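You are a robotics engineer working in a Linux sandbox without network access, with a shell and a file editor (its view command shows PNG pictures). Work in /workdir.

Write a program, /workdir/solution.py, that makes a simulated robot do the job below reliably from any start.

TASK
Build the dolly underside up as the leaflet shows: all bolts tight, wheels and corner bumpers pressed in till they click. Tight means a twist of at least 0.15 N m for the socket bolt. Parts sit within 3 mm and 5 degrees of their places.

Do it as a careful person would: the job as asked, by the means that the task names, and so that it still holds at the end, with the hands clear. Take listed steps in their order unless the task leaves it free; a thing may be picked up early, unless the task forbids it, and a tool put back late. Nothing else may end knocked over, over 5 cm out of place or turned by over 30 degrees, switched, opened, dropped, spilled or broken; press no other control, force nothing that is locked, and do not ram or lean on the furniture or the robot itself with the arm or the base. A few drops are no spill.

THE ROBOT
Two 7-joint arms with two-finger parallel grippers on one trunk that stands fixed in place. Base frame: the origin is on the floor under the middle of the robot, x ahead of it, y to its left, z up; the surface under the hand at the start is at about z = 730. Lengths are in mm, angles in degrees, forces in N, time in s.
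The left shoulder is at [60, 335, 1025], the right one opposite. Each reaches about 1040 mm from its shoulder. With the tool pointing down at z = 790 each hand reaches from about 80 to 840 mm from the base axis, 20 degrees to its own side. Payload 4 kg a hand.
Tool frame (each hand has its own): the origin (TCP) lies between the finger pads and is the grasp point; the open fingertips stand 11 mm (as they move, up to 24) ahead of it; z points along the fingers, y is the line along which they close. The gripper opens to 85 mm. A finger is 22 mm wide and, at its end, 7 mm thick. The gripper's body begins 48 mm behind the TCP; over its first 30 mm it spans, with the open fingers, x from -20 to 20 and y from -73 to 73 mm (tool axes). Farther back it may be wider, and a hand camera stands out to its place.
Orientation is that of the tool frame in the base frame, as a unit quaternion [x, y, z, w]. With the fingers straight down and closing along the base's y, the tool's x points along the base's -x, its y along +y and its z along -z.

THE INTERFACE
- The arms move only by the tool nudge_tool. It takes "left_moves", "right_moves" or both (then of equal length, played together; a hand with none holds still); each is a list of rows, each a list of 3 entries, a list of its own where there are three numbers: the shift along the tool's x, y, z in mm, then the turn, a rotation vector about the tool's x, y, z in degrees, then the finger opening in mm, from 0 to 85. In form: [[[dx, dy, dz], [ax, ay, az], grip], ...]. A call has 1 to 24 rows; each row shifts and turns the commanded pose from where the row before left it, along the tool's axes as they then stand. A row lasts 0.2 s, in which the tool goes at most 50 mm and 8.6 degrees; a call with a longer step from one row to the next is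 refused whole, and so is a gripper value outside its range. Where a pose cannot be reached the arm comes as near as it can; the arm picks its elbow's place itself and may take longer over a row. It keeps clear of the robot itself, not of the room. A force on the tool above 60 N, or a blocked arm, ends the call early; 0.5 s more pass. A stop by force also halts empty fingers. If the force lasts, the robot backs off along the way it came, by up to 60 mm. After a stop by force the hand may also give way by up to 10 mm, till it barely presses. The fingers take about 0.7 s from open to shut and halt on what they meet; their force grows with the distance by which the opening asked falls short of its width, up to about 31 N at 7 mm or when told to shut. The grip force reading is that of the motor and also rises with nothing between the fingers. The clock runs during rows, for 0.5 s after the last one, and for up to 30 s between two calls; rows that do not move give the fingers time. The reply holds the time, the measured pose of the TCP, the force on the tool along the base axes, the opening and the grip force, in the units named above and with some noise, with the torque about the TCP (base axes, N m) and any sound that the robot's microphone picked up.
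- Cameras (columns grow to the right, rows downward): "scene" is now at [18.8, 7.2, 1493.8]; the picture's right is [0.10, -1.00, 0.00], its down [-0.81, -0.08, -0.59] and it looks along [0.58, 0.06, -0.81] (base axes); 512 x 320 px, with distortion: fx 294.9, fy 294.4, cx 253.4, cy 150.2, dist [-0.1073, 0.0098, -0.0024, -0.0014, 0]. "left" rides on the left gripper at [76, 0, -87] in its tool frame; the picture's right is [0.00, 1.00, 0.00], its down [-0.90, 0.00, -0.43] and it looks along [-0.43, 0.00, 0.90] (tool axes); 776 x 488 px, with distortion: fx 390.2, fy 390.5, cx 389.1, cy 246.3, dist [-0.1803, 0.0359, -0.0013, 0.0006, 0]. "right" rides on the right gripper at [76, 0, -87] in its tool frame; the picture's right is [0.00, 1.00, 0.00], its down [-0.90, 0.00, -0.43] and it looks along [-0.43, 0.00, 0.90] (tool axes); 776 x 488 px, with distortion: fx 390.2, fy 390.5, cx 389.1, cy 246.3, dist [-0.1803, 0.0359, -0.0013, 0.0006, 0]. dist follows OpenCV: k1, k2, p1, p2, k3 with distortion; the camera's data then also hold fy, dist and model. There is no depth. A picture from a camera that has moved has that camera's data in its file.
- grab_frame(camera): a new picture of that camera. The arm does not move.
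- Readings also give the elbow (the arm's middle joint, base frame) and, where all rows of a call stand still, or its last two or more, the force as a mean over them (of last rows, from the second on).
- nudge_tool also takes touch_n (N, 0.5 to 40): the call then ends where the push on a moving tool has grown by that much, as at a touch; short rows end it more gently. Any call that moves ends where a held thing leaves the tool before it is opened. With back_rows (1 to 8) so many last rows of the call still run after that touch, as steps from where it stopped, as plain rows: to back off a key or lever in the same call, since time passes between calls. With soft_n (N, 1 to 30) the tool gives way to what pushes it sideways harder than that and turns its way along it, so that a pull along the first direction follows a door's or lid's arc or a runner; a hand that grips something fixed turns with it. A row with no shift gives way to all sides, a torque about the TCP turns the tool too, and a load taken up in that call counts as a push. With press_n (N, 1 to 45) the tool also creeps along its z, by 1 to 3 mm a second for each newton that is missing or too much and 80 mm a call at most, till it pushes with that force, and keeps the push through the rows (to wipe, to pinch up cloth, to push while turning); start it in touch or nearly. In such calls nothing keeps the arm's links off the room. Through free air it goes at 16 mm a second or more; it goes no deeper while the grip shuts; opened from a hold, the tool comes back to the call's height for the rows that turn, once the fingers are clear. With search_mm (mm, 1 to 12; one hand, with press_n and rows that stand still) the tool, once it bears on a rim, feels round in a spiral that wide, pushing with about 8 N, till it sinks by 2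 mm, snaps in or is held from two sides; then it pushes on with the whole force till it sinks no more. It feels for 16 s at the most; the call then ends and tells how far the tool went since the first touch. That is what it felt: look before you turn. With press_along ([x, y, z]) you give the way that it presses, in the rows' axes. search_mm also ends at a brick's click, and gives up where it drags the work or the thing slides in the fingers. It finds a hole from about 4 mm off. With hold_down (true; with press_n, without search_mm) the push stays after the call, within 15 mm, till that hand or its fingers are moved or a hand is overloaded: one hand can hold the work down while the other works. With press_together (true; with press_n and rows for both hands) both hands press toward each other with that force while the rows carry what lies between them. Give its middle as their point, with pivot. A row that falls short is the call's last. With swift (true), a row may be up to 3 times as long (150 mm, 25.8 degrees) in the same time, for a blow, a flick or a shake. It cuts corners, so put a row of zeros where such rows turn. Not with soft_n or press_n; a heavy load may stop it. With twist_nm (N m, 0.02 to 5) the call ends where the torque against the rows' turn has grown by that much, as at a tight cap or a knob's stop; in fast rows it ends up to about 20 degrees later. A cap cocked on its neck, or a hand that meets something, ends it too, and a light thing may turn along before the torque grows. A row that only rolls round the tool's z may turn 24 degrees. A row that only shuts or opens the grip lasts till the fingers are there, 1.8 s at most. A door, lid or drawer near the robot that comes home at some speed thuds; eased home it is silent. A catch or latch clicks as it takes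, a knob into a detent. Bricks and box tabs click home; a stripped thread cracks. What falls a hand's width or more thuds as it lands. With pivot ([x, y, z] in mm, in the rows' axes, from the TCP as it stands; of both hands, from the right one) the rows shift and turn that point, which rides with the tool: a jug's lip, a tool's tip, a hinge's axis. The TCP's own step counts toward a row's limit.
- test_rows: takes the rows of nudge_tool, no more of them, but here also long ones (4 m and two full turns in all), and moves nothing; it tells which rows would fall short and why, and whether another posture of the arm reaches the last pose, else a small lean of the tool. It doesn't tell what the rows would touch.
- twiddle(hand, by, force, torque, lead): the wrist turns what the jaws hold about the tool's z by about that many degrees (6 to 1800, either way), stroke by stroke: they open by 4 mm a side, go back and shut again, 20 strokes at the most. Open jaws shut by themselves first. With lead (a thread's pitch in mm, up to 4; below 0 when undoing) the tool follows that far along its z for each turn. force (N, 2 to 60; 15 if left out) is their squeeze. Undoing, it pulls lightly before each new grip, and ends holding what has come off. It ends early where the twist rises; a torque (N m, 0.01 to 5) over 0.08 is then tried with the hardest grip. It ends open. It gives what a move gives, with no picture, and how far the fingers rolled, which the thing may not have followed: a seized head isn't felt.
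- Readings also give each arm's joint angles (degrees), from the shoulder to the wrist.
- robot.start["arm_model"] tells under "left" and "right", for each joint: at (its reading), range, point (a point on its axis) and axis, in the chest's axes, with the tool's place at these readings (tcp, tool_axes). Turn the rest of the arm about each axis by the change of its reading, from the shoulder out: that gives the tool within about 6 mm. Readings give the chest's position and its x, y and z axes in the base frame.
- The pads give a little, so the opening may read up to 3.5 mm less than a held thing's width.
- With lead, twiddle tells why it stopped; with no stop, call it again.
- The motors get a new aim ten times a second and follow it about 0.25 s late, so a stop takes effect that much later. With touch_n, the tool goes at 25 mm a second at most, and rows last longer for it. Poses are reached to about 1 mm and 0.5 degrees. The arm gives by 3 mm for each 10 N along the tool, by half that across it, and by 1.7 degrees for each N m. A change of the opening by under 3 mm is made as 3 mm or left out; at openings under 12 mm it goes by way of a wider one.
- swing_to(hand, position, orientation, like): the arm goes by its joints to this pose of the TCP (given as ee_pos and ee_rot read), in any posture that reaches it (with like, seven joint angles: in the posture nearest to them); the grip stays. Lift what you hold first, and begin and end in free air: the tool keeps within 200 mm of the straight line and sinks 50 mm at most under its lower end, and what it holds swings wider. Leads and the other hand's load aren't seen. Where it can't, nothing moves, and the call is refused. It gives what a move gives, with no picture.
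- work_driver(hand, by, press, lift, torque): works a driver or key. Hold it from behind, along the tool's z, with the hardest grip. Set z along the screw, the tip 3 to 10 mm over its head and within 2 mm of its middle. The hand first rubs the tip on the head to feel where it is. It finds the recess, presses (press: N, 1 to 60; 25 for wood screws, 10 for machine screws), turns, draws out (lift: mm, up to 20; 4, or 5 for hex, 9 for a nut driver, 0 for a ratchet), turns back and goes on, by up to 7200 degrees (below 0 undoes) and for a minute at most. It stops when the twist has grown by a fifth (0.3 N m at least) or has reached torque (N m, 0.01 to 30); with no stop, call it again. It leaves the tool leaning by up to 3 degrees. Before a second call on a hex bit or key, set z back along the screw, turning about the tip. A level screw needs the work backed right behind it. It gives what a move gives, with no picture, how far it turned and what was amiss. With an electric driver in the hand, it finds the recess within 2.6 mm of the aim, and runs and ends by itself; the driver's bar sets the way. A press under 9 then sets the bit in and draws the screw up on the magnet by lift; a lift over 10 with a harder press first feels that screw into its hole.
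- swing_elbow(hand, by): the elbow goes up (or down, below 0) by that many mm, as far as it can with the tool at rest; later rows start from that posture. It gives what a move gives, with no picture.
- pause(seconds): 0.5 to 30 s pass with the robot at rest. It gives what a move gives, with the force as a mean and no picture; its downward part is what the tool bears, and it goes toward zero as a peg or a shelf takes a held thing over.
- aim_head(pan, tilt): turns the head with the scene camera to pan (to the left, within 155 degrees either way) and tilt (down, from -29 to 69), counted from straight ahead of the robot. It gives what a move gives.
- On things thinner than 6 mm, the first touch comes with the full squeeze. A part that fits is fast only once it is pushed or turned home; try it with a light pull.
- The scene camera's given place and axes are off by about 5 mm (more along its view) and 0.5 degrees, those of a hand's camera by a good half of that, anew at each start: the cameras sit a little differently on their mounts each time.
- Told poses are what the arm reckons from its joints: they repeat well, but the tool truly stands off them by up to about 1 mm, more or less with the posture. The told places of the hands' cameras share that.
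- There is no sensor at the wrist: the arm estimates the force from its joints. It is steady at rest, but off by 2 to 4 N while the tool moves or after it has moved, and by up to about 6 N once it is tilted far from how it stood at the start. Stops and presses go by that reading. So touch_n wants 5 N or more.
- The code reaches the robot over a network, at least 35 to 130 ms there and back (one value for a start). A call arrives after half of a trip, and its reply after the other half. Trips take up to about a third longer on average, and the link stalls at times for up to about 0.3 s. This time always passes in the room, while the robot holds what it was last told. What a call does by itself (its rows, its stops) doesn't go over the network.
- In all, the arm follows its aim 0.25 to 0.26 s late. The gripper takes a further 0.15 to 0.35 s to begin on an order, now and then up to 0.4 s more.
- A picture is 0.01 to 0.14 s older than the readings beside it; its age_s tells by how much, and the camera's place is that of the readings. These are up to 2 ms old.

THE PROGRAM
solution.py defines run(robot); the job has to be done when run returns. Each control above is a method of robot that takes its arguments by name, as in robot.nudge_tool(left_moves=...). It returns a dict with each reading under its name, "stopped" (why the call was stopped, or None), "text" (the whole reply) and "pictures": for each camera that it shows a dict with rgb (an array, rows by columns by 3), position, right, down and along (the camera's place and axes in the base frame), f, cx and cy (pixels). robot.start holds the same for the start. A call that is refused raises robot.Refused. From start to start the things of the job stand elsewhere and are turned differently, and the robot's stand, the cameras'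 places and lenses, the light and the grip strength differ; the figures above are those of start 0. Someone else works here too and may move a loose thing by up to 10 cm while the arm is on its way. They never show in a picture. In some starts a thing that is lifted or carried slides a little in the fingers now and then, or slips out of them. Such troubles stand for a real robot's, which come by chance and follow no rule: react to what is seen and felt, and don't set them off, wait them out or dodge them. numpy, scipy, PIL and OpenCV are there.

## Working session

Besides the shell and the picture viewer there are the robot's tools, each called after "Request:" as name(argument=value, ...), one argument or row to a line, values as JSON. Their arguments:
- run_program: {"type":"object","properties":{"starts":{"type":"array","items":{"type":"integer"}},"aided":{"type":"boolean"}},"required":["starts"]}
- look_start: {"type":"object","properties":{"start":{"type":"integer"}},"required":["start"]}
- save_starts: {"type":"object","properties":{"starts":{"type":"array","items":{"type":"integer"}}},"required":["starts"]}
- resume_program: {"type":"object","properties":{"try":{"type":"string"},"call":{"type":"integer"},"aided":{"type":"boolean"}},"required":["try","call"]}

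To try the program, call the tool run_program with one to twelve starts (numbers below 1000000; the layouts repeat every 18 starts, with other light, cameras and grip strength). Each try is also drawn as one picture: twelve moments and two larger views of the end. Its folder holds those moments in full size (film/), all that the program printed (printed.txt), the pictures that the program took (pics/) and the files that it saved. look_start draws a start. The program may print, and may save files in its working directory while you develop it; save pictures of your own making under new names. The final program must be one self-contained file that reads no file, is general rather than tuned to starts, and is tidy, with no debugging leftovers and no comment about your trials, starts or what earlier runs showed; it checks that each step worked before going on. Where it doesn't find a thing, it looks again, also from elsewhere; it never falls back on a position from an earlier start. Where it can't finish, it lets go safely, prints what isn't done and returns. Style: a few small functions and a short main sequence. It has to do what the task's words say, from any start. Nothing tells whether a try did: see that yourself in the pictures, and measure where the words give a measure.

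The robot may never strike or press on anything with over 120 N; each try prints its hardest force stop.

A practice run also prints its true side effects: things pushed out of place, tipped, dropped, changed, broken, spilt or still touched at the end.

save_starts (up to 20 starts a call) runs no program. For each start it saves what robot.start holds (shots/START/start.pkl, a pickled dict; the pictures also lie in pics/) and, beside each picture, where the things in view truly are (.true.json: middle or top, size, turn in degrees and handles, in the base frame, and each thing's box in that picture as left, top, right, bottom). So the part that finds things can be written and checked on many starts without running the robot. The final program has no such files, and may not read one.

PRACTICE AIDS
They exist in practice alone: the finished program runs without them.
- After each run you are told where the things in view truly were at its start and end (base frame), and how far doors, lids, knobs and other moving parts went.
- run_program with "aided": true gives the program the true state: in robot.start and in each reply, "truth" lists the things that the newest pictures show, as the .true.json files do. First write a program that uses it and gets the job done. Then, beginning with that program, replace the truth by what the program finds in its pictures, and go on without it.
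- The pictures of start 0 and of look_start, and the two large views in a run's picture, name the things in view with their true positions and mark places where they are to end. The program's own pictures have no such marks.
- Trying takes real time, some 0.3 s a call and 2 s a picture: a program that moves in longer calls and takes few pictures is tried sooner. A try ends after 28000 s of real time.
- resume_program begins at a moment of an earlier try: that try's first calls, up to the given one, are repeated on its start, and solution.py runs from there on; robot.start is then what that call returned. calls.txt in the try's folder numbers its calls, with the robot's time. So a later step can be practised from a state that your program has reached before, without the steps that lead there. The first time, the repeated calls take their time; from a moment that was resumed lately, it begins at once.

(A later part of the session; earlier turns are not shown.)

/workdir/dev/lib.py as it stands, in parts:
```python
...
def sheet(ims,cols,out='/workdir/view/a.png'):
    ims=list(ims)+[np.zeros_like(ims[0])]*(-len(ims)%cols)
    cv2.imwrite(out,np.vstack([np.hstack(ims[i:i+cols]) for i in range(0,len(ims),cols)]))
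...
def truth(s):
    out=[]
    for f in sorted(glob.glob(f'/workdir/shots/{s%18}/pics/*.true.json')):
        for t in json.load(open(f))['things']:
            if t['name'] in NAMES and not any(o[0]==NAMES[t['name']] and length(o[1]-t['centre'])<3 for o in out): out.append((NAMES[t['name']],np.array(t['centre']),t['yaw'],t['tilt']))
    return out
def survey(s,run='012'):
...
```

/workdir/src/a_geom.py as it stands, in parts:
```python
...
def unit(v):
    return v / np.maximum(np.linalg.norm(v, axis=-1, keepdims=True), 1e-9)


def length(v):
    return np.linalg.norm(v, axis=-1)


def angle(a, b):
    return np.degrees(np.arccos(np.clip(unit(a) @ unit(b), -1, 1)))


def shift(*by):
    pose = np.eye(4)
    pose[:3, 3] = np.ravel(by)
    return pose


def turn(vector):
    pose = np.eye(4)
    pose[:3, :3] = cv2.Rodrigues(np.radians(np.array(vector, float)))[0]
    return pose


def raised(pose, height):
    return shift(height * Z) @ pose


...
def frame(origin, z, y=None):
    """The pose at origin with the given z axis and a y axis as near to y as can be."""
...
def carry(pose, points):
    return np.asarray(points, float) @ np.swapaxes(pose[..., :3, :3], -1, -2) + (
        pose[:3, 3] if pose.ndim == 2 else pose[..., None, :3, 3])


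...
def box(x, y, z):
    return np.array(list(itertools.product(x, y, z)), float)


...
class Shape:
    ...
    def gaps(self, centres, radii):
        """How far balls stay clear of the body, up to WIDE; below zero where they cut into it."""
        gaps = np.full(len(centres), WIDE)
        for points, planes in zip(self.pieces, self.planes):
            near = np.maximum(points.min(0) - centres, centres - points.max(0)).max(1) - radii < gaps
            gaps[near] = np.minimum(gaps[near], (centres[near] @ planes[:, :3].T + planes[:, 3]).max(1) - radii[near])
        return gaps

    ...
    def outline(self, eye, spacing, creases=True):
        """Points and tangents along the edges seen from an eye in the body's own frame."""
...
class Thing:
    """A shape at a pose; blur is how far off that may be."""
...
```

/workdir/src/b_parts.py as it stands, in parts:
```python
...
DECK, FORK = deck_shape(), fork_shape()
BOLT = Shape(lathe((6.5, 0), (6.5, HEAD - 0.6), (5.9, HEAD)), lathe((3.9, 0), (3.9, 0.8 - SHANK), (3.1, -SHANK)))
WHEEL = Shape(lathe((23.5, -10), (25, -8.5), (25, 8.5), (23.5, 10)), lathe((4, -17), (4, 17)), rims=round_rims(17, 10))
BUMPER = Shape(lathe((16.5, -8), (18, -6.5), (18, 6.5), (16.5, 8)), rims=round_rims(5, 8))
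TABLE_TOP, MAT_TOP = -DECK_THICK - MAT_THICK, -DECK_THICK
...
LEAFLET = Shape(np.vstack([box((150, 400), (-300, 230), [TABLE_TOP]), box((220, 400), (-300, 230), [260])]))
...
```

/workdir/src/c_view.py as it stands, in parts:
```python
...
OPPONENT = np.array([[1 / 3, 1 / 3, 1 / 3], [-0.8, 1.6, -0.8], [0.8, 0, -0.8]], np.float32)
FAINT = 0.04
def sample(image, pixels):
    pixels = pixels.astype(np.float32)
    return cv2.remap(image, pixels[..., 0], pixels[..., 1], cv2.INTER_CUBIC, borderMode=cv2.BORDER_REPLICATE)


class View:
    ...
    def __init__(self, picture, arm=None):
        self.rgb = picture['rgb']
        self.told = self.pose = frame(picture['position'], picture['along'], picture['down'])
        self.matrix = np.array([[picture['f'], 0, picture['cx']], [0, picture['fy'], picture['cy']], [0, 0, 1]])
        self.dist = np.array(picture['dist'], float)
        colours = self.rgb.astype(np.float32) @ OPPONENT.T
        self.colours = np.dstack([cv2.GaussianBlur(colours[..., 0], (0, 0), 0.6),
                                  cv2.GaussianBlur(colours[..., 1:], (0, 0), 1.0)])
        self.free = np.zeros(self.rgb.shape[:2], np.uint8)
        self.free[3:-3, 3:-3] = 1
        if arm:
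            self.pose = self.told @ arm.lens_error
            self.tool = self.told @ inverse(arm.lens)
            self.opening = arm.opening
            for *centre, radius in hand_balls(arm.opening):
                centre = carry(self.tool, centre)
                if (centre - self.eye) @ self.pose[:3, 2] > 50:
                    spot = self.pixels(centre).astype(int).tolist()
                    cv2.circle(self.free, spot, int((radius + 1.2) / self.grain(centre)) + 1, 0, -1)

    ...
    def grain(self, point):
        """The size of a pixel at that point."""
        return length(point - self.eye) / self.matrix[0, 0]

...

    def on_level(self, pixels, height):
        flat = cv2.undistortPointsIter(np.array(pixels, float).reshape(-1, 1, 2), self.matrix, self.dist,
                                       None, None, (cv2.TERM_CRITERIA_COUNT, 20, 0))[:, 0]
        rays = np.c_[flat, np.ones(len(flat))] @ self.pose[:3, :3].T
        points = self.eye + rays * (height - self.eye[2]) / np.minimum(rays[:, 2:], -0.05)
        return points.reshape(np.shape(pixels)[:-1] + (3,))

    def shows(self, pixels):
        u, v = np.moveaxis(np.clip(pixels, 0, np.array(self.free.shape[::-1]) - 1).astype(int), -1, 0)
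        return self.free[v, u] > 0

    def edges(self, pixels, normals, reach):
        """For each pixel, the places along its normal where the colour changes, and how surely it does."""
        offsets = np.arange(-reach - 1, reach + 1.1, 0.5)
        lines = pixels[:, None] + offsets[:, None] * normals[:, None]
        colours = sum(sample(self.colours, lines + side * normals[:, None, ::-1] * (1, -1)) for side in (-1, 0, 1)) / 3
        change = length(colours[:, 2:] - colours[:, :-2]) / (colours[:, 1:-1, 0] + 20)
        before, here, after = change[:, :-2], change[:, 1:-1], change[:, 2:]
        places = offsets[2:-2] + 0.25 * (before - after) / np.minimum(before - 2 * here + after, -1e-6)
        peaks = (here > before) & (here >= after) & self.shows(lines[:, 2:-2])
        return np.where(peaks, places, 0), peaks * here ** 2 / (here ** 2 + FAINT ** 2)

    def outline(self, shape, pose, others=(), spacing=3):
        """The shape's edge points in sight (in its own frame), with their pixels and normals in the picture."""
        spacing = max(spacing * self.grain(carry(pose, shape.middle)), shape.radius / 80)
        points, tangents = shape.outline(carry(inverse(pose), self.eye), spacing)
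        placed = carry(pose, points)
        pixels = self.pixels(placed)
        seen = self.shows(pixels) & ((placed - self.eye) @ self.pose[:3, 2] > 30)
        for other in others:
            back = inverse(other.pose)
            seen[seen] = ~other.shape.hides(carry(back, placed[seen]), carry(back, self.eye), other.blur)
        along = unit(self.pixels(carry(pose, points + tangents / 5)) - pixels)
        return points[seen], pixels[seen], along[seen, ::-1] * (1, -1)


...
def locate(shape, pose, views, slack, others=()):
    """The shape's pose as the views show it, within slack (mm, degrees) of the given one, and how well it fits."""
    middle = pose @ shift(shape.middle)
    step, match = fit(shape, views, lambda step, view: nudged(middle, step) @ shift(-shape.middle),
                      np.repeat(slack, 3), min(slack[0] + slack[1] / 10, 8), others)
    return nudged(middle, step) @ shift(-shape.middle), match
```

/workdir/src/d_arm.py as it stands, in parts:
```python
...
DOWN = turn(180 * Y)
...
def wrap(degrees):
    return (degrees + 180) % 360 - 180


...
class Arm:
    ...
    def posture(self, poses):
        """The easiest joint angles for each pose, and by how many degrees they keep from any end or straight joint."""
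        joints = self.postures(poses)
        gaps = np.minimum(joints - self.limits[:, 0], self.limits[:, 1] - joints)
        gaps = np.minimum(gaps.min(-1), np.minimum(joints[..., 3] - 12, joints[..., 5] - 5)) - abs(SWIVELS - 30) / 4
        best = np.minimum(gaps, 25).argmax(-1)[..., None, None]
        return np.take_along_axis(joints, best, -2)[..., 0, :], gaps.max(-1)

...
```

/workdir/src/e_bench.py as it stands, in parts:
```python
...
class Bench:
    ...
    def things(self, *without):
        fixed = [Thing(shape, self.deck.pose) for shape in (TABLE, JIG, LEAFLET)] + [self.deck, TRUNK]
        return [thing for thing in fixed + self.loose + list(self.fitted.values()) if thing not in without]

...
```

```bash
cd /workdir; cat > src/f_find.py <<'E'


# ---------------------------------------------------------------- finding the parts

def rests(*leans):
    """Ways of lying: each lean (a rotation vector) at so many headings."""
    return [turn(Z * 360 * i / count) @ turn(lean) for lean, count in leans for i in range(count)]


def ground_level(points):
    """The height of the deck, mat or table under points given in the deck's frame."""
    on_mat = (abs(points[..., :2] - (-40, 0)) < (185, 450)).all(-1)
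    return np.select([(abs(points[..., :2]) < (110, 155)).all(-1), on_mat], [0, MAT_TOP], TABLE_TOP)


def colour_map(kind, deck, views):
    """Places on the table and, for each, the share of the views that show the kind's colour there."""
    places = box(np.arange(-250, 231, 3), np.arange(-570, 571, 3), [0]).reshape(161, -1, 3)
    places[..., 2] = levels = ground_level(places)
    placed = carry(raised(deck, 7), places)
    hits, looks = np.zeros(levels.shape), np.full(levels.shape, 0.5)
    for view in views:
        pixels = view.pixels(placed)
        seen = view.shows(pixels) & ((placed - view.eye) @ view.pose[:3, 2] > 80)
        if (seen & (levels == MAT_TOP)).sum() > 500:
            logs = np.log(sample(cv2.GaussianBlur(view.rgb.astype(np.float32), (0, 0), 1.2), pixels).clip(0) + 6)
            logs -= np.median(logs[seen & (levels == MAT_TOP)], 0)
            hits += seen & kind.colour(logs.mean(-1), logs[..., 0] - logs[..., 1], logs[..., 2] - logs[..., 1])
            looks += seen
    return carry(deck, places), cv2.GaussianBlur(hits / looks, (0, 0), kind.shape.radius / 9)


def edge_maps(view, spot, reach, tolerance):
    """Round a spot of the picture, how surely an edge of each of six directions lies within the tolerance."""
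    half, grown = int(1.3 * reach / view.grain(spot)), 2 * round(tolerance / view.grain(spot) / 2) + 1
    corner = view.pixels(spot).round() - half
    pixels = corner + np.moveaxis(np.indices((2 * half, 2 * half))[::-1], 0, -1)
    colours = sample(view.colours, pixels)
    down, right = np.gradient(colours, axis=(0, 1)) / (colours[..., :1] + 20)
    changes = np.array([length(np.cos(a) * right + np.sin(a) * down) for a in np.arange(6) * np.pi / 6], np.float32)
    maps = changes ** 2 / (changes ** 2 + FAINT ** 2) * (changes / changes.max(0).clip(1e-6)) ** 8
    maps = np.where(view.shows(pixels), maps, 0.2)
    return corner, np.array([cv2.dilate(m, np.ones((grown, grown))) for m in maps])


def guesses(kind, spot, views, count):
    """The ways of lying near a spot whose outlines agree best with the views."""
    shape, step = kind.shape, 1 + kind.shape.radius / 25
    offsets = box(np.arange(-7, 8) * step, np.arange(-7, 8) * step, (-1, 3.5, 8))
    maps = [edge_maps(view, spot, shape.radius + 12 * step, 1.3 * step) for view in views]
    rated = []
    for rest in kind.rests:
        pose = shift(spot) @ rest @ shift(-shape.middle)
        pose = raised(pose, spot[2] - carry(pose, shape.corners)[:, 2].min())
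        scores, total = 0, 1
        for view, (corner, image) in zip(views, maps):
            _, pixels, normals = view.outline(shape, pose, spacing=shape.radius / 12 / view.grain(spot))
            moves = view.pixels(spot + offsets) - view.pixels(spot)
            u, v = np.clip(pixels + moves[:, None] - corner + 0.5, 0, image.shape[1] - 1).astype(int).T
            directions = np.round(np.arctan2(normals[:, 1], normals[:, 0]) * 6 / np.pi).astype(int) % 6
            scores, total = scores + image[directions[:, None], v, u].sum(0), total + len(pixels)
        rated.append((scores.max() / total, shift(offsets[scores.argmax()]) @ pose))
    return [pose for _, pose in sorted(rated, key=lambda entry: -entry[0])[:count]]


def identify(kind, spot, views, others):
    """The pose of the part that lies near a spot, and how well it fits."""
    views = sorted((view for view in views if view.shows(view.pixels(spot + 8 * Z))), key=lambda view: view.grain(spot))[:4]
    if len(views) < 2:
        return None, 0
    return max((locate(kind.shape, pose, views, (4, 12), others) for pose in guesses(kind, spot, views[:3], 4)),
               key=lambda found: found[1])
E
cat > dev/t7.py <<'E'
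exec(open('/workdir/dev/lib.py').read())
N=types.SimpleNamespace
disc=rests((0*X,1),(25*X,8),(50*X,12),(85*X,12))
K=dict(fork=N(shape=FORK,rests=rests((0*X,30)),colour=lambda l,r,b:(b>.035)&(r<.12)&(b>.4*r+.01)&(l>-.7)),
 bolt=N(shape=BOLT,rests=rests((78*X,20),(45*X,10),(115*X,12),(0*X,1),(180*X,1)),colour=lambda l,r,b:l<-1),
 wheel=N(shape=WHEEL,rests=disc,colour=lambda l,r,b:r>.55),bumper=N(shape=BUMPER,rests=disc,colour=lambda l,r,b:b<-.45))
ims=[]
for s in map(int,sys.argv[2:]):
  B,V=survey(s); TR=truth(s)
  for k in sys.argv[1].split(','):
    kind=K[k]; t=time.time(); places,E=colour_map(kind,B.deck.pose,V); E0=E.copy(); line=''
    for i in range(7):
        if E.max()<.06: break
        spot=places.reshape(-1,3)[E.argmax()]; e=E.max()
        T,m=identify(kind,spot,V,B.things()[1:2]+[B.deck])
        E[length(places-spot)<kind.shape.radius*1.1+8]=0
        if T is None: line+=f' [{e:.2f} none]'; continue
        c=carry(T,kind.shape.middle); tr=min((x for x in TR if x[0]==k),key=lambda x:length(x[1]-c)); d=length(tr[1]-c)
        tilt=angle(T[:3,2],Z); 
        if k=='fork': er=max(abs(tilt-tr[3]),abs(wrap(np.degrees(np.arctan2(T[1,0],T[0,0]))-tr[2])))
        elif k=='bolt': er=abs(tilt-tr[3])
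        elif k=='wheel': er=abs(min(tilt,180-tilt)-abs(90-tr[3])) if tr[3]==90 else 0
        else: er=abs(min(tilt,180-tilt)-min(tr[3],180-tr[3]))
        line+=f' [{e:.2f} m{m:.2f} '+(f'd{d:.1f} a{er:.0f}]' if d<30 else 'X]')
    print(s,k,line,f'{time.time()-t:.1f}s')
    ims.append((E0[::-1,::-1].clip(0,1)*255).astype(np.uint8))
sheet(ims,4)
E
python3 dev/t7.py fork,bolt,wheel,bumper 0 1 2 3 4 5 > view/o1.txt & python3 dev/t7.py fork,bolt,wheel,bumper 6 7 8 9 10 15 > view/o2.txt; wait; cat view/o1.txt view/o2.txt
```

```text
0 fork  [0.80 m0.51 d1.6 a1] [0.79 m0.60 d1.3 a1] [0.77 m0.57 d0.9 a2] [0.77 m0.28 X] [0.74 m0.28 X] [0.65 m0.27 X] [0.63 m0.25 X] 5.5s
0 bolt  [0.80 m0.34 X] [0.80 m0.32 X] [0.80 m0.35 X] [0.78 m0.34 X] [0.72 m0.37 X] [0.57 m0.45 X] [0.49 m0.37 X] 1.9s
0 wheel  [0.77 m0.75 d1.2 a2] [0.56 m0.68 d1.1 a2] [0.54 m0.64 d0.8 a2] [0.53 m0.70 d1.0 a2] [0.44 m0.34 d23.2 a20] [0.37 m0.72 d0.9 a2] [0.35 m0.31 d11.4 a33] 3.7s
0 bumper  [0.92 m0.64 d0.7 a2] [0.86 m0.67 d0.4 a1] [0.84 m0.70 d0.8 a3] [0.83 m0.71 d0.6 a2] [0.44 m0.41 d5.8 a4] [0.27 m0.33 X] [0.25 m0.23 d15.6 a53] 2.7s
1 fork  [0.93 m0.21 X] [0.89 m0.29 X] [0.85 m0.25 X] [0.74 m0.52 d1.4 a1] [0.73 m0.57 d0.9 a1] [0.68 m0.48 d1.6 a1] [0.67 m0.27 X] 5.2s
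1 bolt  [0.53 m0.31 X] [0.46 m0.37 X] [0.45 m0.50 d11.0 a100] [0.42 m0.53 d0.7 a4] [0.41 m0.52 d0.4 a6] [0.41 m0.41 X] [0.40 m0.37 X] 2.5s
1 wheel  [0.85 m0.79 d1.3 a0] [0.66 m0.77 d0.5 a1] [0.53 m0.67 d0.9 a1] [0.46 m0.67 d0.5 a1] [0.45 m0.21 X] [0.42 m0.65 d1.6 a0] [0.38 m0.27 d20.7 a42] 3.5s
1 bumper  [0.88 m0.51 d1.1 a3] [0.87 m0.69 d0.6 a2] [0.85 m0.65 d0.8 a2] [0.73 m0.52 d1.9 a18] [0.51 m0.48 d1.0 a3] [0.25 m0.52 d1.6 a5] [0.15 m0.34 X] 2.5s
2 fork  [0.88 m0.22 X] [0.86 m0.26 X] [0.84 m0.56 d0.5 a2] [0.83 m0.23 X] [0.76 m0.50 d0.9 a1] [0.74 m0.45 d0.2 a0] [0.70 m0.64 d1.1 a1] 4.6s
2 bolt  [0.55 m0.42 X] [0.48 m0.45 d1.3 a8] [0.42 m0.54 d1.0 a2] [0.40 m0.32 X] [0.40 m0.38 X] [0.39 m0.53 d0.9 a6] [0.39 m0.37 X] 2.3s
2 wheel  [0.70 m0.74 d1.0 a0] [0.59 m0.67 d1.4 a1] [0.52 m0.68 d1.0 a2] [0.47 m0.22 X] [0.44 m0.76 d0.4 a2] [0.41 m0.26 d12.0 a0] [0.32 m0.21 d7.7 a23] 2.9s
2 bumper  [0.89 m0.63 d1.5 a3] [0.85 m0.69 d0.5 a0] [0.81 m0.67 d1.0 a1] [0.74 m0.75 d0.5 a2] [0.27 m0.32 X] [0.18 m0.29 d12.6 a89] [0.11 m0.14 d13.9 a6] 2.3s
3 fork  [0.91 m0.27 X] [0.81 m0.56 d0.9 a1] [0.80 m0.54 d1.2 a1] [0.80 m0.27 X] [0.80 m0.27 X] [0.78 m0.56 d1.4 a1] [0.75 m0.58 d1.2 a1] 5.5s
3 bolt  [0.80 m0.51 X] [0.52 m0.59 d0.4 a4] [0.50 m0.46 X] [0.46 m0.51 d1.1 a1] [0.41 m0.41 X] [0.41 m0.45 X] [0.39 m0.57 d1.0 a3] 2.2s
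3 wheel  [0.84 m0.79 d1.0 a0] [0.73 m0.70 d0.5 a0] [0.69 m0.76 d0.8 a0] [0.65 m0.78 d0.6 a0] [0.46 m0.25 X] [0.44 m0.78 d1.0 a0] [0.34 m0.32 d10.5 a0] 3.1s
3 bumper  [0.89 m0.72 d1.0 a1] [0.85 m0.73 d1.0 a1] [0.82 m0.74 d1.2 a0] [0.80 m0.75 d1.1 a4] [0.52 m0.41 d16.5 a60] [0.17 m0.23 d14.4 a83] [0.16 m0.23 X] 2.4s
4 fork  [0.88 m0.24 X] [0.79 m0.57 d1.1 a0] [0.77 m0.60 d1.3 a1] [0.77 m0.51 d1.5 a1] [0.77 m0.26 X] [0.72 m0.24 X] [0.70 m0.61 d0.5 a1] 5.2s
4 bolt  [0.78 m0.42 X] [0.67 m0.48 X] [0.56 m0.60 d1.6 a2] [0.51 m0.42 X] [0.51 m0.56 d1.3 a4] [0.48 none] [0.48 m0.30 X] 2.1s
4 wheel  [0.81 m0.77 d0.9 a1] [0.74 m0.74 d0.5 a0] [0.54 m0.67 d1.3 a1] [0.50 m0.30 d22.3 a82] [0.38 m0.78 d0.2 a1] [0.36 m0.30 d11.6 a0] [0.35 m0.79 d0.5 a2] 3.2s
4 bumper  [0.90 m0.65 d1.2 a2] [0.89 m0.74 d1.1 a1] [0.85 m0.75 d1.3 a0] [0.72 m0.87 d1.0 a0] [0.20 m0.24 d12.1 a67] [0.19 m0.38 X] [0.18 m0.22 d14.8 a78] 2.6s
5 fork  [0.92 m0.26 X] [0.91 m0.24 X] [0.85 m0.26 X] [0.79 m0.54 d0.6 a0] [0.79 m0.29 X] [0.76 m0.57 d1.4 a1] [0.72 m0.55 d1.0 a1] 6.1s
5 bolt  [0.80 m0.48 X] [0.78 m0.41 X] [0.78 m0.41 X] [0.75 m0.48 X] [0.73 m0.39 X] [0.58 none] [0.51 m0.34 X] 1.9s
5 wheel  [0.70 m0.55 d0.5 a2] [0.65 m0.82 d0.8 a2] [0.54 m0.77 d0.4 a1] [0.48 m0.72 d0.3 a1] [0.42 m0.33 d22.1 a20] [0.38 m0.26 d4.8 a16] [0.37 m0.70 d1.1 a1] 3.8s
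5 bumper  [0.88 m0.63 d1.2 a6] [0.88 m0.66 d1.4 a2] [0.86 m0.65 d1.1 a4] [0.84 m0.68 d1.2 a2] [0.41 m0.37 d14.6 a3] [0.24 m0.64 d1.3 a2] [0.15 m0.24 d29.5 a56] 2.6s
6 fork  [0.93 m0.24 X] [0.90 m0.29 X] [0.84 m0.56 d1.4 a0] [0.83 m0.23 X] [0.80 m0.52 d1.2 a1] [0.76 m0.30 X] [0.76 m0.58 d1.1 a1] 5.3s
6 bolt  [0.68 m0.43 X] [0.58 m0.43 X] [0.50 m0.50 d2.3 a2] [0.47 m0.48 X] [0.44 m0.52 d2.5 a6] [0.40 m0.40 X] [0.38 m0.36 X] 2.6s
6 wheel  [0.73 m0.75 d1.1 a0] [0.68 m0.81 d1.3 a1] [0.60 m0.79 d1.2 a1] [0.52 m0.81 d1.4 a1] [0.42 m0.79 d1.4 a1] [0.36 m0.29 d14.5 a0] [0.32 m0.75 d1.5 a2] 3.7s
6 bumper  [0.91 m0.65 d1.8 a1] [0.89 m0.71 d1.3 a1] [0.87 m0.67 d1.6 a6] [0.77 m0.75 d2.6 a15] [0.20 m0.25 d14.6 a59] [0.18 m0.32 d21.8 a21] [0.14 m0.22 d15.9 a86] 2.9s
7 fork  [0.89 m0.22 X] [0.88 m0.25 X] [0.85 m0.24 X] [0.83 m0.44 d1.6 a1] [0.81 m0.41 d0.9 a1] [0.79 m0.57 d1.2 a2] [0.77 m0.42 d1.9 a1] 5.6s
7 bolt  [0.78 m0.37 X] [0.70 m0.33 X] [0.63 m0.36 X] [0.63 m0.36 X] [0.56 m0.34 X] [0.50 m0.36 X] [0.48 m0.39 X] 1.8s
7 wheel  [0.84 m0.61 d0.7 a0] [0.51 m0.67 d0.9 a1] [0.50 m0.72 d0.9 a2] [0.47 m0.23 X] [0.47 m0.70 d0.9 a2] [0.42 m0.60 d0.7 a0] [0.36 m0.23 d14.8 a67] 3.5s
7 bumper  [0.88 m0.63 d0.4 a2] [0.83 m0.68 d1.3 a9] [0.81 m0.68 d1.2 a5] [0.78 m0.71 d1.1 a1] [0.38 m0.71 d0.3 a1] [0.14 m0.38 d21.5 a85] [0.11 m0.21 d12.5 a64] 2.1s
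8 fork  [0.84 m0.27 X] [0.81 m0.23 X] [0.78 m0.26 X] [0.77 m0.54 d1.1 a1] [0.76 m0.56 d0.9 a1] [0.74 m0.26 X] [0.73 m0.24 X] 4.7s
8 bolt  [0.80 m0.30 X] [0.80 m0.34 X] [0.80 m0.30 X] [0.78 m0.35 X] [0.72 none] [0.67 m0.42 X] [0.66 none] 1.4s
8 wheel  [0.76 m0.62 d2.0 a0] [0.63 m0.79 d1.4 a1] [0.63 m0.83 d1.6 a1] [0.47 m0.58 d0.9 a1] [0.47 m0.30 d15.7 a3] [0.44 m0.22 X] [0.36 m0.34 d22.1 a8] 3.7s
8 bumper  [0.88 m0.59 d1.4 a2] [0.86 m0.59 d1.4 a4] [0.85 m0.58 d1.3 a7] [0.82 m0.60 d1.6 a3] [0.32 m0.57 d1.6 a4] [0.17 m0.29 X] [0.12 m0.25 d13.3 a22] 2.6s
9 fork  [0.83 m0.23 X] [0.78 m0.50 d1.6 a0] [0.77 m0.56 d1.5 a1] [0.74 m0.21 X] [0.73 m0.24 X] [0.70 m0.70 d1.6 a1] [0.68 m0.13 X] 5.0s
9 bolt  [0.70 m0.43 X] [0.55 m0.49 d1.2 a3] [0.53 m0.40 X] [0.52 m0.47 X] [0.41 m0.45 X] [0.40 m0.52 d11.4 a98] [0.40 m0.39 X] 2.4s
9 wheel  [0.77 m0.54 X] [0.72 m0.79 d1.7 a0] [0.63 m0.79 d1.4 a0] [0.55 m0.58 d0.7 a1] [0.44 m0.20 X] [0.32 m0.28 d19.6 a0] [0.30 m0.48 d22.3 a85] 3.1s
9 bumper  [0.88 m0.49 d0.7 a2] [0.87 m0.56 d0.6 a2] [0.85 m0.60 d0.8 a3] [0.81 m0.51 d1.1 a6] [0.40 m0.32 d10.9 a7] [0.20 m0.41 d8.8 a32] [0.10 m0.40 X] 2.5s
10 fork  [0.85 m0.33 X] [0.82 m0.48 d1.6 a1] [0.82 m0.28 X] [0.81 m0.31 X] [0.78 m0.53 d1.2 a1] [0.74 m0.28 X] [0.73 m0.26 X] 5.0s
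10 bolt  [0.80 m0.42 X] [0.80 m0.40 X] [0.79 m0.36 X] [0.76 m0.42 X] [0.70 m0.45 X] [0.68 none] [0.67 m0.49 X] 1.8s
10 wheel  [0.86 m0.75 d0.9 a1] [0.82 m0.64 d0.7 a1] [0.70 m0.76 d0.5 a0] [0.66 m0.33 d14.3 a9] [0.61 m0.71 d2.0 a0] [0.54 m0.34 d18.8 a19] [0.39 m0.22 X] 3.5s
10 bumper  [0.87 m0.64 d1.1 a5] [0.85 m0.69 d1.1 a3] [0.84 m0.69 d1.7 a11] [0.81 m0.69 d1.1 a6] [0.46 m0.40 d14.7 a2] [0.24 m0.49 d7.8 a16] [0.16 m0.26 d21.7 a22] 2.3s
15 fork  [0.86 m0.27 X] [0.83 m0.22 X] [0.76 m0.58 d1.0 a1] [0.75 m0.56 d1.5 a1] [0.75 m0.53 d1.0 a1] [0.73 m0.59 d0.7 a1] [0.71 m0.28 X] 5.7s
15 bolt  [0.79 m0.45 X] [0.62 m0.47 X] [0.60 m0.36 X] [0.55 m0.36 X] [0.54 m0.32 X] [0.47 m0.29 X] [0.42 m0.30 X] 2.3s
15 wheel  [0.70 m0.74 d1.9 a0] [0.67 m0.73 d1.2 a1] [0.63 m0.81 d1.4 a0] [0.45 m0.77 d1.1 a1] [0.42 m0.31 d8.1 a0] [0.35 m0.24 d19.8 a87] [0.32 m0.28 d17.0 a0] 3.6s
15 bumper  [0.90 m0.50 d1.6 a9] [0.89 m0.61 d1.7 a2] [0.87 m0.55 d1.2 a1] [0.86 m0.55 d1.8 a4] [0.22 m0.38 X] [0.15 m0.36 X] [0.11 m0.25 d15.7 a79] 2.9s
```

View /workdir/view/a.png

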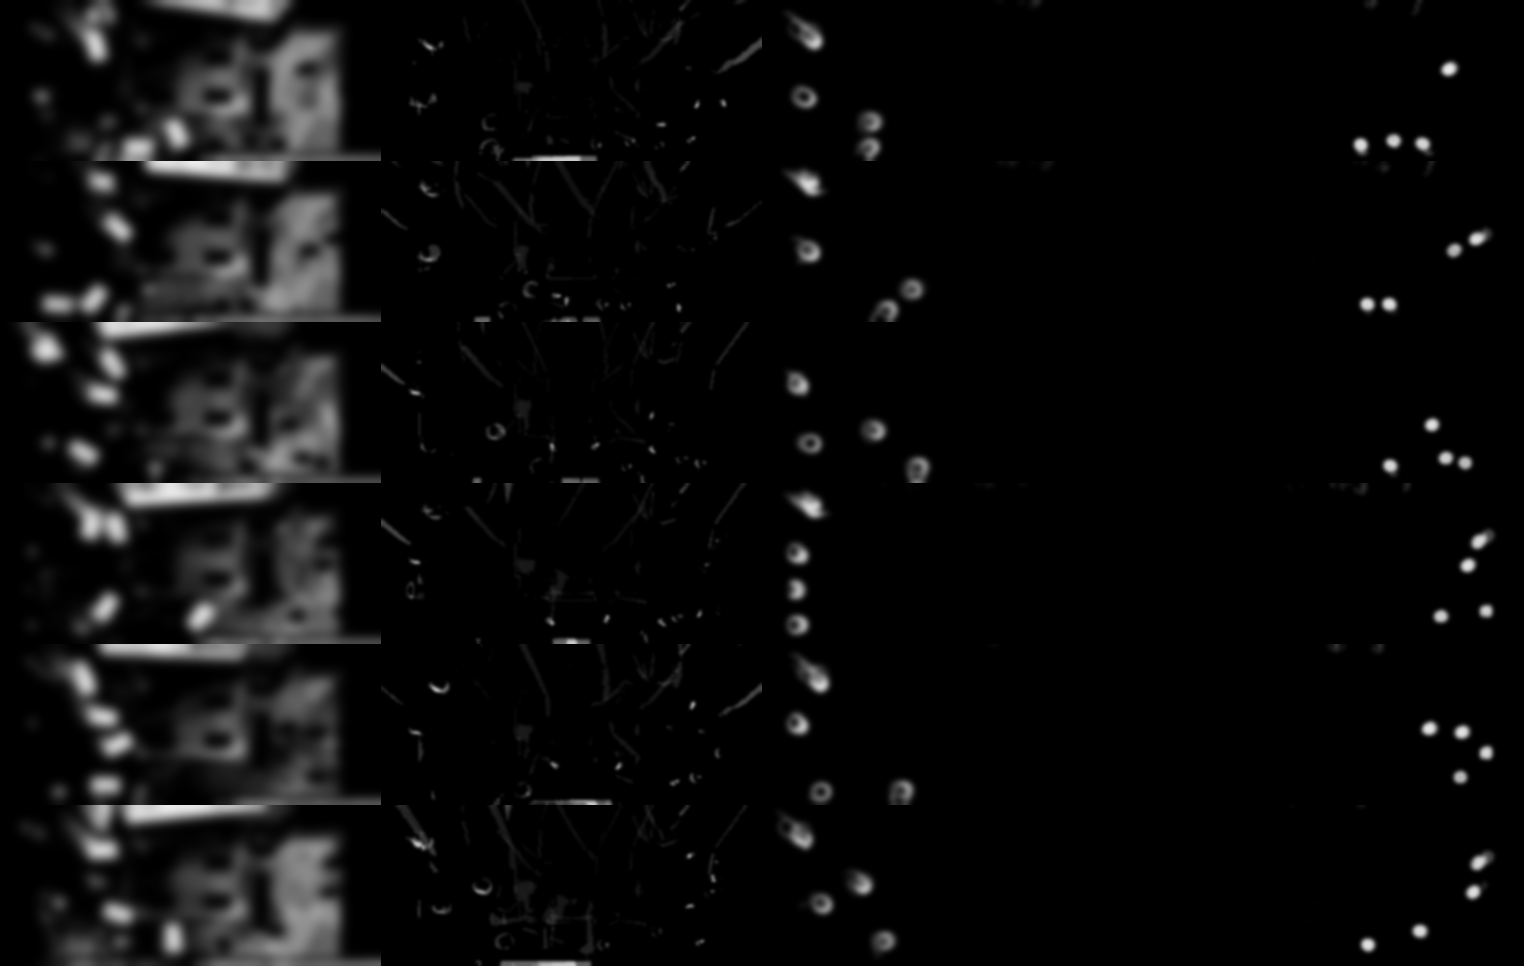

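```bash
cd /workdir; python3 - <<'E'
s=open('src/c_view.py').read()
s=s.replace('''    def edges(self''','''    def logs(self, pixels):
        return np.log((sample(self.colours, pixels) @ np.linalg.inv(OPPONENT).T).clip(0) + 6)

    def tinted(self, pixels, colour):
        """Which pixels pass a test of lightness, redness and blueness, all reckoned against the mat."""
        logs = self.logs(pixels) - self.mat
        return colour(logs.mean(-1), logs[..., 0] - logs[..., 1], logs[..., 2] - logs[..., 1])

    def edges(self''')
a=s.index('    def on_level'); b=s.index('    def shows')
s=s[:a]+s[b:]
s=s.replace('''        return self.free[v, u] > 0
''','''        return self.free[v, u] > 0

    def sees(self, points):
        return self.shows(self.pixels(points)) & ((points - self.eye) @ self.pose[:3, 2] > 30)
''')
s=s.replace("        seen = self.shows(pixels) & ((placed - self.eye) @ self.pose[:3, 2] > 30)\n","        seen = self.sees(placed)\n")
s=s.replace("        self.rgb = picture['rgb']\n","        self.rgb, self.mat = picture['rgb'], None\n")
open('src/c_view.py','w').write(s)
s=open('src/f_find.py').read()
a=s.index('def colour_map'); b=s.index('def edge_maps')
s=s[:a]+'''def colour_map(kind, deck, views):
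    """Places on the table and, for each, the share of the views that show the kind's colour there."""
    places = box(np.arange(-234, 231, 3), np.arange(-570, 571, 3), [0]).reshape(155, -1, 3)
    places[..., 2] = levels = ground_level(places)
    placed = carry(raised(deck, 7), places)
    hits, looks = np.zeros(levels.shape), np.full(levels.shape, 0.5)
    for view in views:
        pixels = view.pixels(placed)
        seen = cv2.erode(view.sees(placed).astype(np.uint8), np.ones((3, 3))) > 0
        view.mat = np.median(view.logs(pixels)[seen & (levels == MAT_TOP)], 0)
        hits += seen & view.tinted(pixels, kind.colour)
        looks += seen
    hits[LEAFLET.gaps(places.reshape(-1, 3), np.zeros(levels.size)).reshape(levels.shape) < 3] = 0
    return carry(deck, places), cv2.GaussianBlur(hits / looks, (0, 0), kind.shape.radius / 9)


'''+s[b:]
a=s.index('def identify')
s=s[:a]+'''def colour_match(kind, pose, views, others):
    """The share of the outline that has the kind's colour on just one side."""
    borders = []
    for view in views:
        _, pixels, normals = view.outline(kind.shape, pose, others)
        if len(pixels):
            borders.extend(np.logical_xor(*view.tinted(np.array([pixels + 2.5 * normals, pixels - 2.5 * normals]), kind.colour)))
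    return sum(borders) / (len(borders) + 5)


def identify(kind, spot, views, others):
    """The pose of the part that lies near a spot, and how well it fits."""
    views = sorted((view for view in views if view.sees(spot + 8 * Z)), key=lambda view: view.grain(spot))[:4]
    found = [(None, 0, 0)]
    for guess in guesses(kind, spot, views[:3], 5) if len(views) > 1 else []:
        pose, match = locate(kind.shape, guess, views, (4, 12), others)
        found.append((pose, match, colour_match(kind, pose, views, others)))
    return max(found, key=lambda entry: entry[1] + entry[2] / 2)
'''
open('src/f_find.py','w').write(s)
s=open('dev/t7.py').read()
s=s.replace("(b>.035)&(r<.12)&(b>.4*r+.01)&(l>-.7)","(r+b>.075)&(abs(r-b+.03)<.1)&(l>-.8)")
s=s.replace("T,m=identify(kind,spot,V,B.things()[1:2]+[B.deck])","T,m,cm=identify(kind,spot,V,B.things()[1:2]+[B.deck]+B.loose)")
s=s.replace("E0=E.copy(); line=''","line=''\n    for o in B.loose: E[length(places-o.middle)<o.shape.radius+4]=0\n    E0=E.copy()")
s=s.replace("        tilt=angle","        if m+cm/2>.7: B.loose.append(Thing(kind.shape,T)); E[length(places-c)<kind.shape.radius+4]=0\n        tilt=angle")
s=s.replace("m{m:.2f} '","m{m:.2f} c{cm:.2f} '").replace("range(7)","range(6)").replace("[{e:.2f} m","[m")
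open('dev/t7.py','w').write(s)
E
python3 dev/t7.py wheel,bumper,fork,bolt 0 1 2 3 4 5 > view/o1.txt & python3 dev/t7.py wheel,bumper,fork,bolt 6 7 8 9 10 15 > view/o2.txt; wait; cat view/o1.txt view/o2.txt | sort -s -k2,2 | grep -v -E "wheel|bumper";  cat view/o1.txt view/o2.txt | grep -E "^(1|9|15) (wheel|bumper)"
```

```text
0 bolt  [m0.66 c0.42 X] [m0.65 c0.66 d0.9 a2] [m0.57 c0.69 d1.0 a3] [m0.58 c0.77 d0.7 a3] [m0.57 c0.76 d0.6 a3] [m0.62 c0.32 X] 3.9s
1 bolt  [m0.45 c0.55 d0.3 a4] [m0.53 c0.77 d0.5 a3] [m0.54 c0.70 d0.5 a4] [m0.51 c0.62 X] [m0.41 c0.77 X] [m0.52 c0.23 X] 3.9s
2 bolt  [m0.59 c0.79 X] [m0.45 c0.77 d1.0 a4] [m0.53 c0.75 d0.9 a8] [m0.55 c0.63 d1.0 a2] [m0.60 c0.55 d0.5 a4] [m0.24 c0.26 X] 4.2s
3 bolt  [m0.58 c0.71 d0.4 a4] [m0.52 c0.61 d1.1 a1] [m0.48 c0.55 X] [m0.57 c0.73 d0.4 a2] [m0.56 c0.74 d1.0 a2] [m0.63 c0.18 X] 4.4s
4 bolt  [m0.62 c0.72 d1.7 a2] [m0.68 c0.66 X] [m0.55 c0.70 d1.3 a3] [m0.58 c0.79 d0.5 a2] [m0.48 c0.41 X] [m0.69 c0.85 d0.3 a4] 5.0s
5 bolt  [m0.58 c0.57 X] [m0.62 c0.70 d1.4 a6] [m0.53 c0.75 d1.2 a2] [m0.56 c0.70 d1.4 a4] [m0.62 c0.46 X] [m0.71 c0.37 X] 4.5s
6 bolt  [m0.46 c0.59 X] [m0.50 c0.78 d2.5 a2] [m0.53 c0.63 d2.5 a6] [m0.48 c0.62 X] [m0.53 c0.39 X] [m0.56 c0.76 d2.3 a5] 4.1s
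7 bolt  [m0.47 c0.52 d1.0 a1] [m0.53 c0.61 d2.6 a4] [m0.61 c0.73 d1.5 a6] [m0.52 c0.62 d1.9 a1] [m0.38 c0.14 X] [m0.32 c0.10 X] 4.1s
8 bolt  [m0.44 c0.58 X] [m0.55 c0.55 X] [m0.47 c0.67 X] [m0.50 c0.62 d1.2 a4] [m0.50 c0.68 d1.9 a4] [m0.49 c0.66 d1.4 a1] 4.5s
9 bolt  [m0.43 c0.55 X] [m0.52 c0.61 d1.1 a1] [m0.54 c0.74 X] [m0.54 c0.56 X] [m0.40 c0.67 d1.7 a3] [m0.53 c0.62 d3.8 a3] 3.4s
10 bolt  [m0.58 c0.56 X] [m0.46 c0.37 X] [m0.77 c0.15 X] [m0.38 c0.53 X] [m0.68 c0.52 X] [m0.59 c0.67 d0.9 a3] 4.3s
15 bolt  [m0.63 c0.76 X] [m0.51 c0.46 d3.0 a7] [m0.48 c0.76 d0.6 a3] [m0.45 c0.61 d1.4 a1] [m0.44 c0.64 d1.4 a1] [m0.36 c0.17 X] 4.8s
0 fork  [m0.57 c0.51 d1.3 a2] [m0.51 c0.62 d1.5 a1] [m0.60 c0.67 d1.3 a1] [m0.14 c0.14 X] [m0.53 c0.62 d1.7 a1] [m0.15 c0.11 X] 9.1s
1 fork  [m0.52 c0.70 d1.4 a1] [m0.57 c0.60 d0.9 a1] [m0.48 c0.46 d1.7 a1] [m0.72 c0.53 d1.5 a1] [m0.15 c0.15 X] [m0.13 c0.18 X] 10.2s
2 fork  [m0.55 c0.64 d0.5 a2] [m0.50 c0.57 d0.9 a1] [m0.45 c0.61 d0.3 a0] [m0.25 c0.27 X] [m0.64 c0.58 d1.1 a1] [m0.13 c0.18 X] 8.3s
3 fork  [m0.54 c0.58 d1.2 a1] [m0.56 c0.60 d1.4 a1] [m0.56 c0.54 d0.9 a1] [m0.58 c0.52 d1.2 a1] [m0.15 c0.17 X] [m0.15 c0.13 X] 9.5s
4 fork  [m0.57 c0.57 d1.1 a0] [m0.60 c0.67 d1.3 a1] [m0.51 c0.70 d1.5 a1] [m0.61 c0.46 d0.6 a1] [m0.24 c0.33 X] [m0.17 c0.15 X] 9.3s
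5 fork  [m0.56 c0.65 d0.9 a1] [m0.54 c0.61 d0.6 a0] [m0.58 c0.57 d0.6 a1] [m0.57 c0.57 d1.3 a1] [m0.16 c0.13 X] [m0.08 c0.04 X] 14.7s
6 fork  [m0.56 c0.63 d1.4 a0] [m0.58 c0.64 d2.3 a1] [m0.58 c0.55 d1.1 a1] [m0.52 c0.60 d1.2 a1] [m0.17 c0.13 X] [m0.13 c0.07 X] 9.5s
7 fork  [m0.41 c0.57 d0.9 a1] [m0.57 c0.65 d1.2 a2] [m0.42 c0.63 d1.9 a1] [m0.39 c0.58 d1.0 a1] [m0.14 c0.15 X] [m0.17 c0.11 X] 10.5s
8 fork  [m0.54 c0.63 d1.1 a1] [m0.56 c0.50 d0.9 a1] [m0.56 c0.65 d1.7 a1] [m0.64 c0.54 d1.1 a1] [m0.10 c0.16 X] [m0.11 c0.17 X] 9.2s
9 fork  [m0.56 c0.49 d1.5 a1] [m0.51 c0.50 d2.3 a1] [m0.40 c0.57 d3.8 a2] [0.49 none] [m0.13 c0.15 X] [m0.07 c0.04 X] 8.4s
10 fork  [m0.48 c0.55 d1.5 a1] [m0.53 c0.52 d1.2 a1] [m0.58 c0.68 d1.4 a1] [m0.53 c0.65 d1.6 a2] [m0.15 c0.15 X] [m0.16 c0.14 X] 10.7s
15 fork  [m0.58 c0.62 d1.0 a1] [m0.53 c0.68 d1.0 a1] [m0.66 c0.62 d0.9 a1] [m0.56 c0.65 d1.4 a1] [m0.16 c0.09 X] [m0.14 c0.10 X] 14.4s
1 wheel  [m0.79 c0.77 d1.3 a0] [m0.77 c0.88 d0.5 a1] [m0.67 c0.82 d0.9 a1] [m0.69 c0.85 d0.4 a1] [m0.16 c0.10 d25.5 a0] [m0.56 c0.54 d1.4 a0] 4.5s
1 bumper  [m0.51 c0.78 d1.2 a4] [m0.69 c0.84 d0.6 a1] [m0.67 c0.81 d0.8 a3] [m0.52 c0.82 d1.2 a3] [m0.22 c0.42 d12.8 a26] [m0.38 c0.61 d6.2 a31] 3.6s
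9 wheel  [m0.55 c0.62 X] [m0.79 c0.88 d1.8 a0] [m0.78 c0.88 d1.4 a0] [m0.34 c0.52 d13.3 a4] [m0.57 c0.76 d0.8 a1] [m0.19 c0.02 X] 3.5s
9 bumper  [m0.48 c0.79 d0.8 a2] [m0.60 c0.79 d0.9 a3] [m0.57 c0.79 d0.7 a3] [m0.51 c0.83 d1.6 a8] [m0.35 c0.50 d11.0 a56] [m0.23 c0.27 X] 2.9s
15 wheel  [m0.75 c0.82 d2.0 a0] [m0.73 c0.86 d1.2 a1] [m0.80 c0.80 d1.3 a0] [m0.77 c0.89 d1.1 a1] [m0.29 c0.32 d9.5 a0] [m0.20 c0.20 d19.8 a86] 3.9s
15 bumper  [m0.49 c0.79 d1.5 a8] [m0.61 c0.82 d1.7 a3] [m0.52 c0.80 d1.2 a4] [m0.55 c0.82 d1.8 a4] [m0.26 c0.37 d12.9 a59] [m0.23 c0.32 d15.5 a78] 3.8s
```

View /workdir/view/a.png

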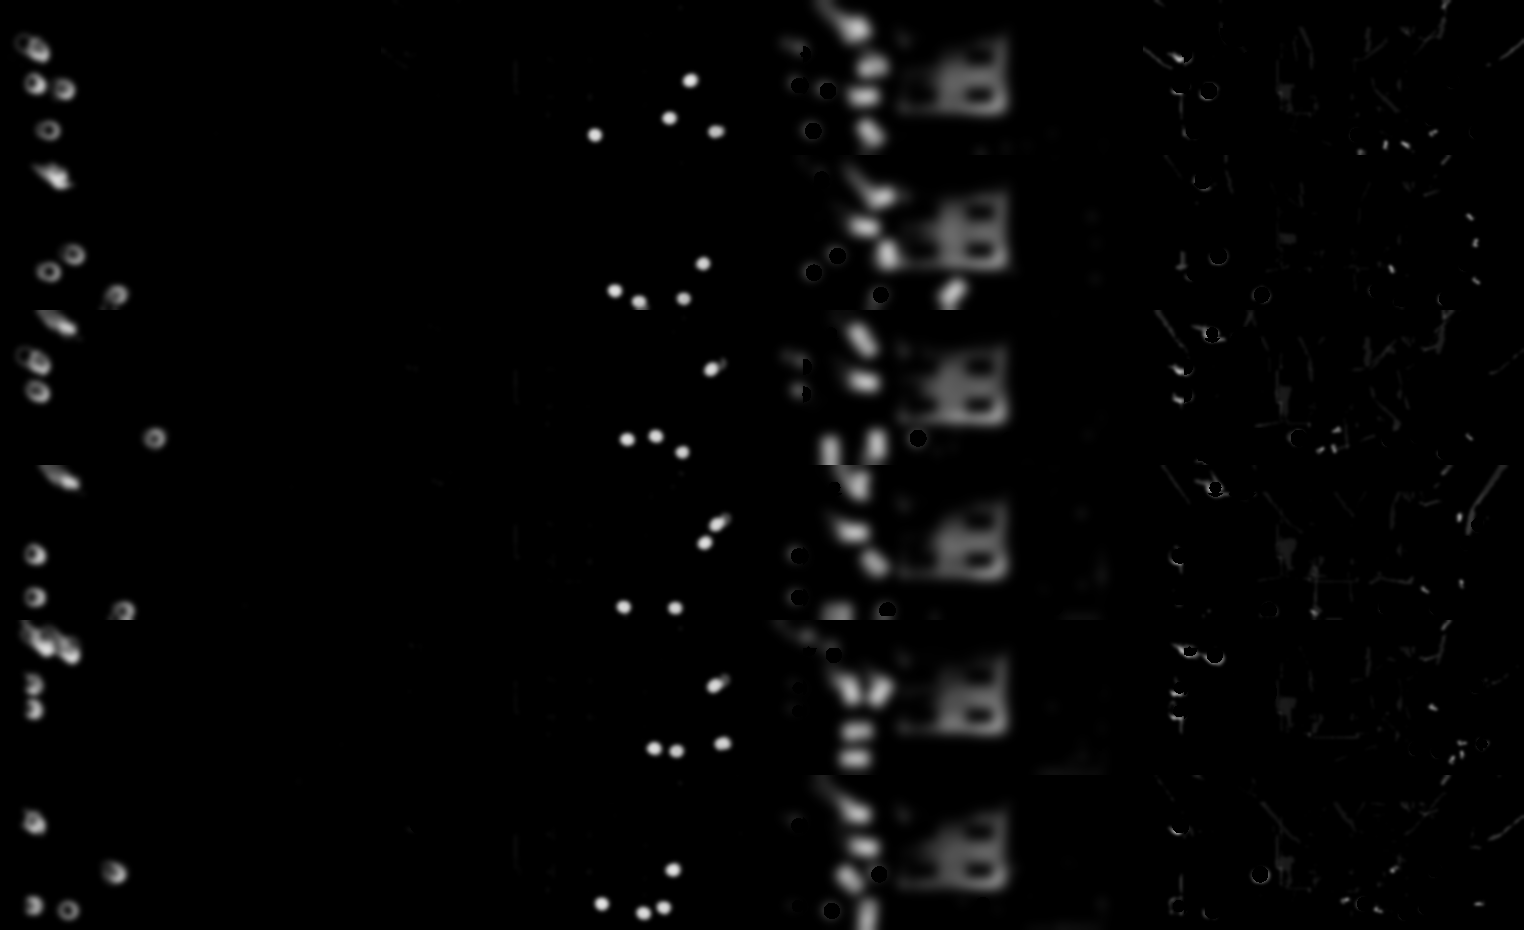

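```bash
cd /workdir; cat > dev/t8.py <<'E'
exec(open('/workdir/dev/lib.py').read())
B,V=survey(0); v=V[0]; a=B.arms[0]
P=box(np.arange(-230,200,15),np.arange(0,520,15),[-10]); P=P[(P[:,0]<140)|(P[:,1]>240)]
pose=lambda x,y,z,yaw,lean,s=1: shift(x,y*s,z)@turn(Z*yaw*s)@DOWN@turn(Y*lean)
def cover(views):
    W=[];R=[]
    for w in views:
        for s in (1,-1):
            v.pose=pose(*w,s)@a.lens; ok=np.all([v.sees(P+d) for d in ((0,0,0),(18,0,0),(-18,0,0),(0,18,0),(0,-18,0))],0)
            ray=unit(v.eye-P); W.append(ok*np.minimum(1,(380/length(P-v.eye))**2)*np.minimum(1,ray[:,2]/.7))
    W=np.sort(W,0)[::-1]; return W[1]+.3*W[2]
def reach(views):
    return min(arm.posture([shift(*c,760)@pose(*w,arm.sign) for w in views])[1].min() for c in ((685,150),(485,150),(485,0),(685,0)) for arm in B.arms)
cal=[(-110,50,180,0,-5),(-70,0,130,0,-30),(-40,70,140,75,25),(-20,20,160,160,25)]
def score(x): c=cover(list(x)+cal); return -np.log(np.exp(-c*6).mean())/6+.02*min(reach(x)-15,0)
x=np.array([(-120,400,270,20,0),(-20,330,260,25,-15),(-130,220,270,10,0),(0,400,250,90,0)],float); best=score(x); print(best,cover(list(x[:3])+cal).min(),reach(x),reach(cal))
rng=np.random.default_rng(0); t=time.time()
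while time.time()-t<60:
    y=x.copy(); y[rng.integers(len(x))]+=rng.normal(size=5)*(25,30,15,15,6)*rng.choice([.4,1,2]); y[:,2]=y[:,2].clip(150,300); s=score(y)
    if s>best: x,best=y,s
print(x.round(),best,np.percentile(cover(list(x)+cal),[0,1,5,50]),reach(x))
E
python3 dev/t8.py
```

```text
0.5661015055764392 0.0 8.345796462283253 11.080767613069838
[[-24. 368. 197.  88.  -6.]
 [ 25. 372. 185.  60.  -4.]
 [-98. 188. 204.   1.   9.]
 [-81. 421. 168. 110.  23.]] 1.2748535087495303 [0.95 1.   1.2  1.3 ] 16.968584371105763
```

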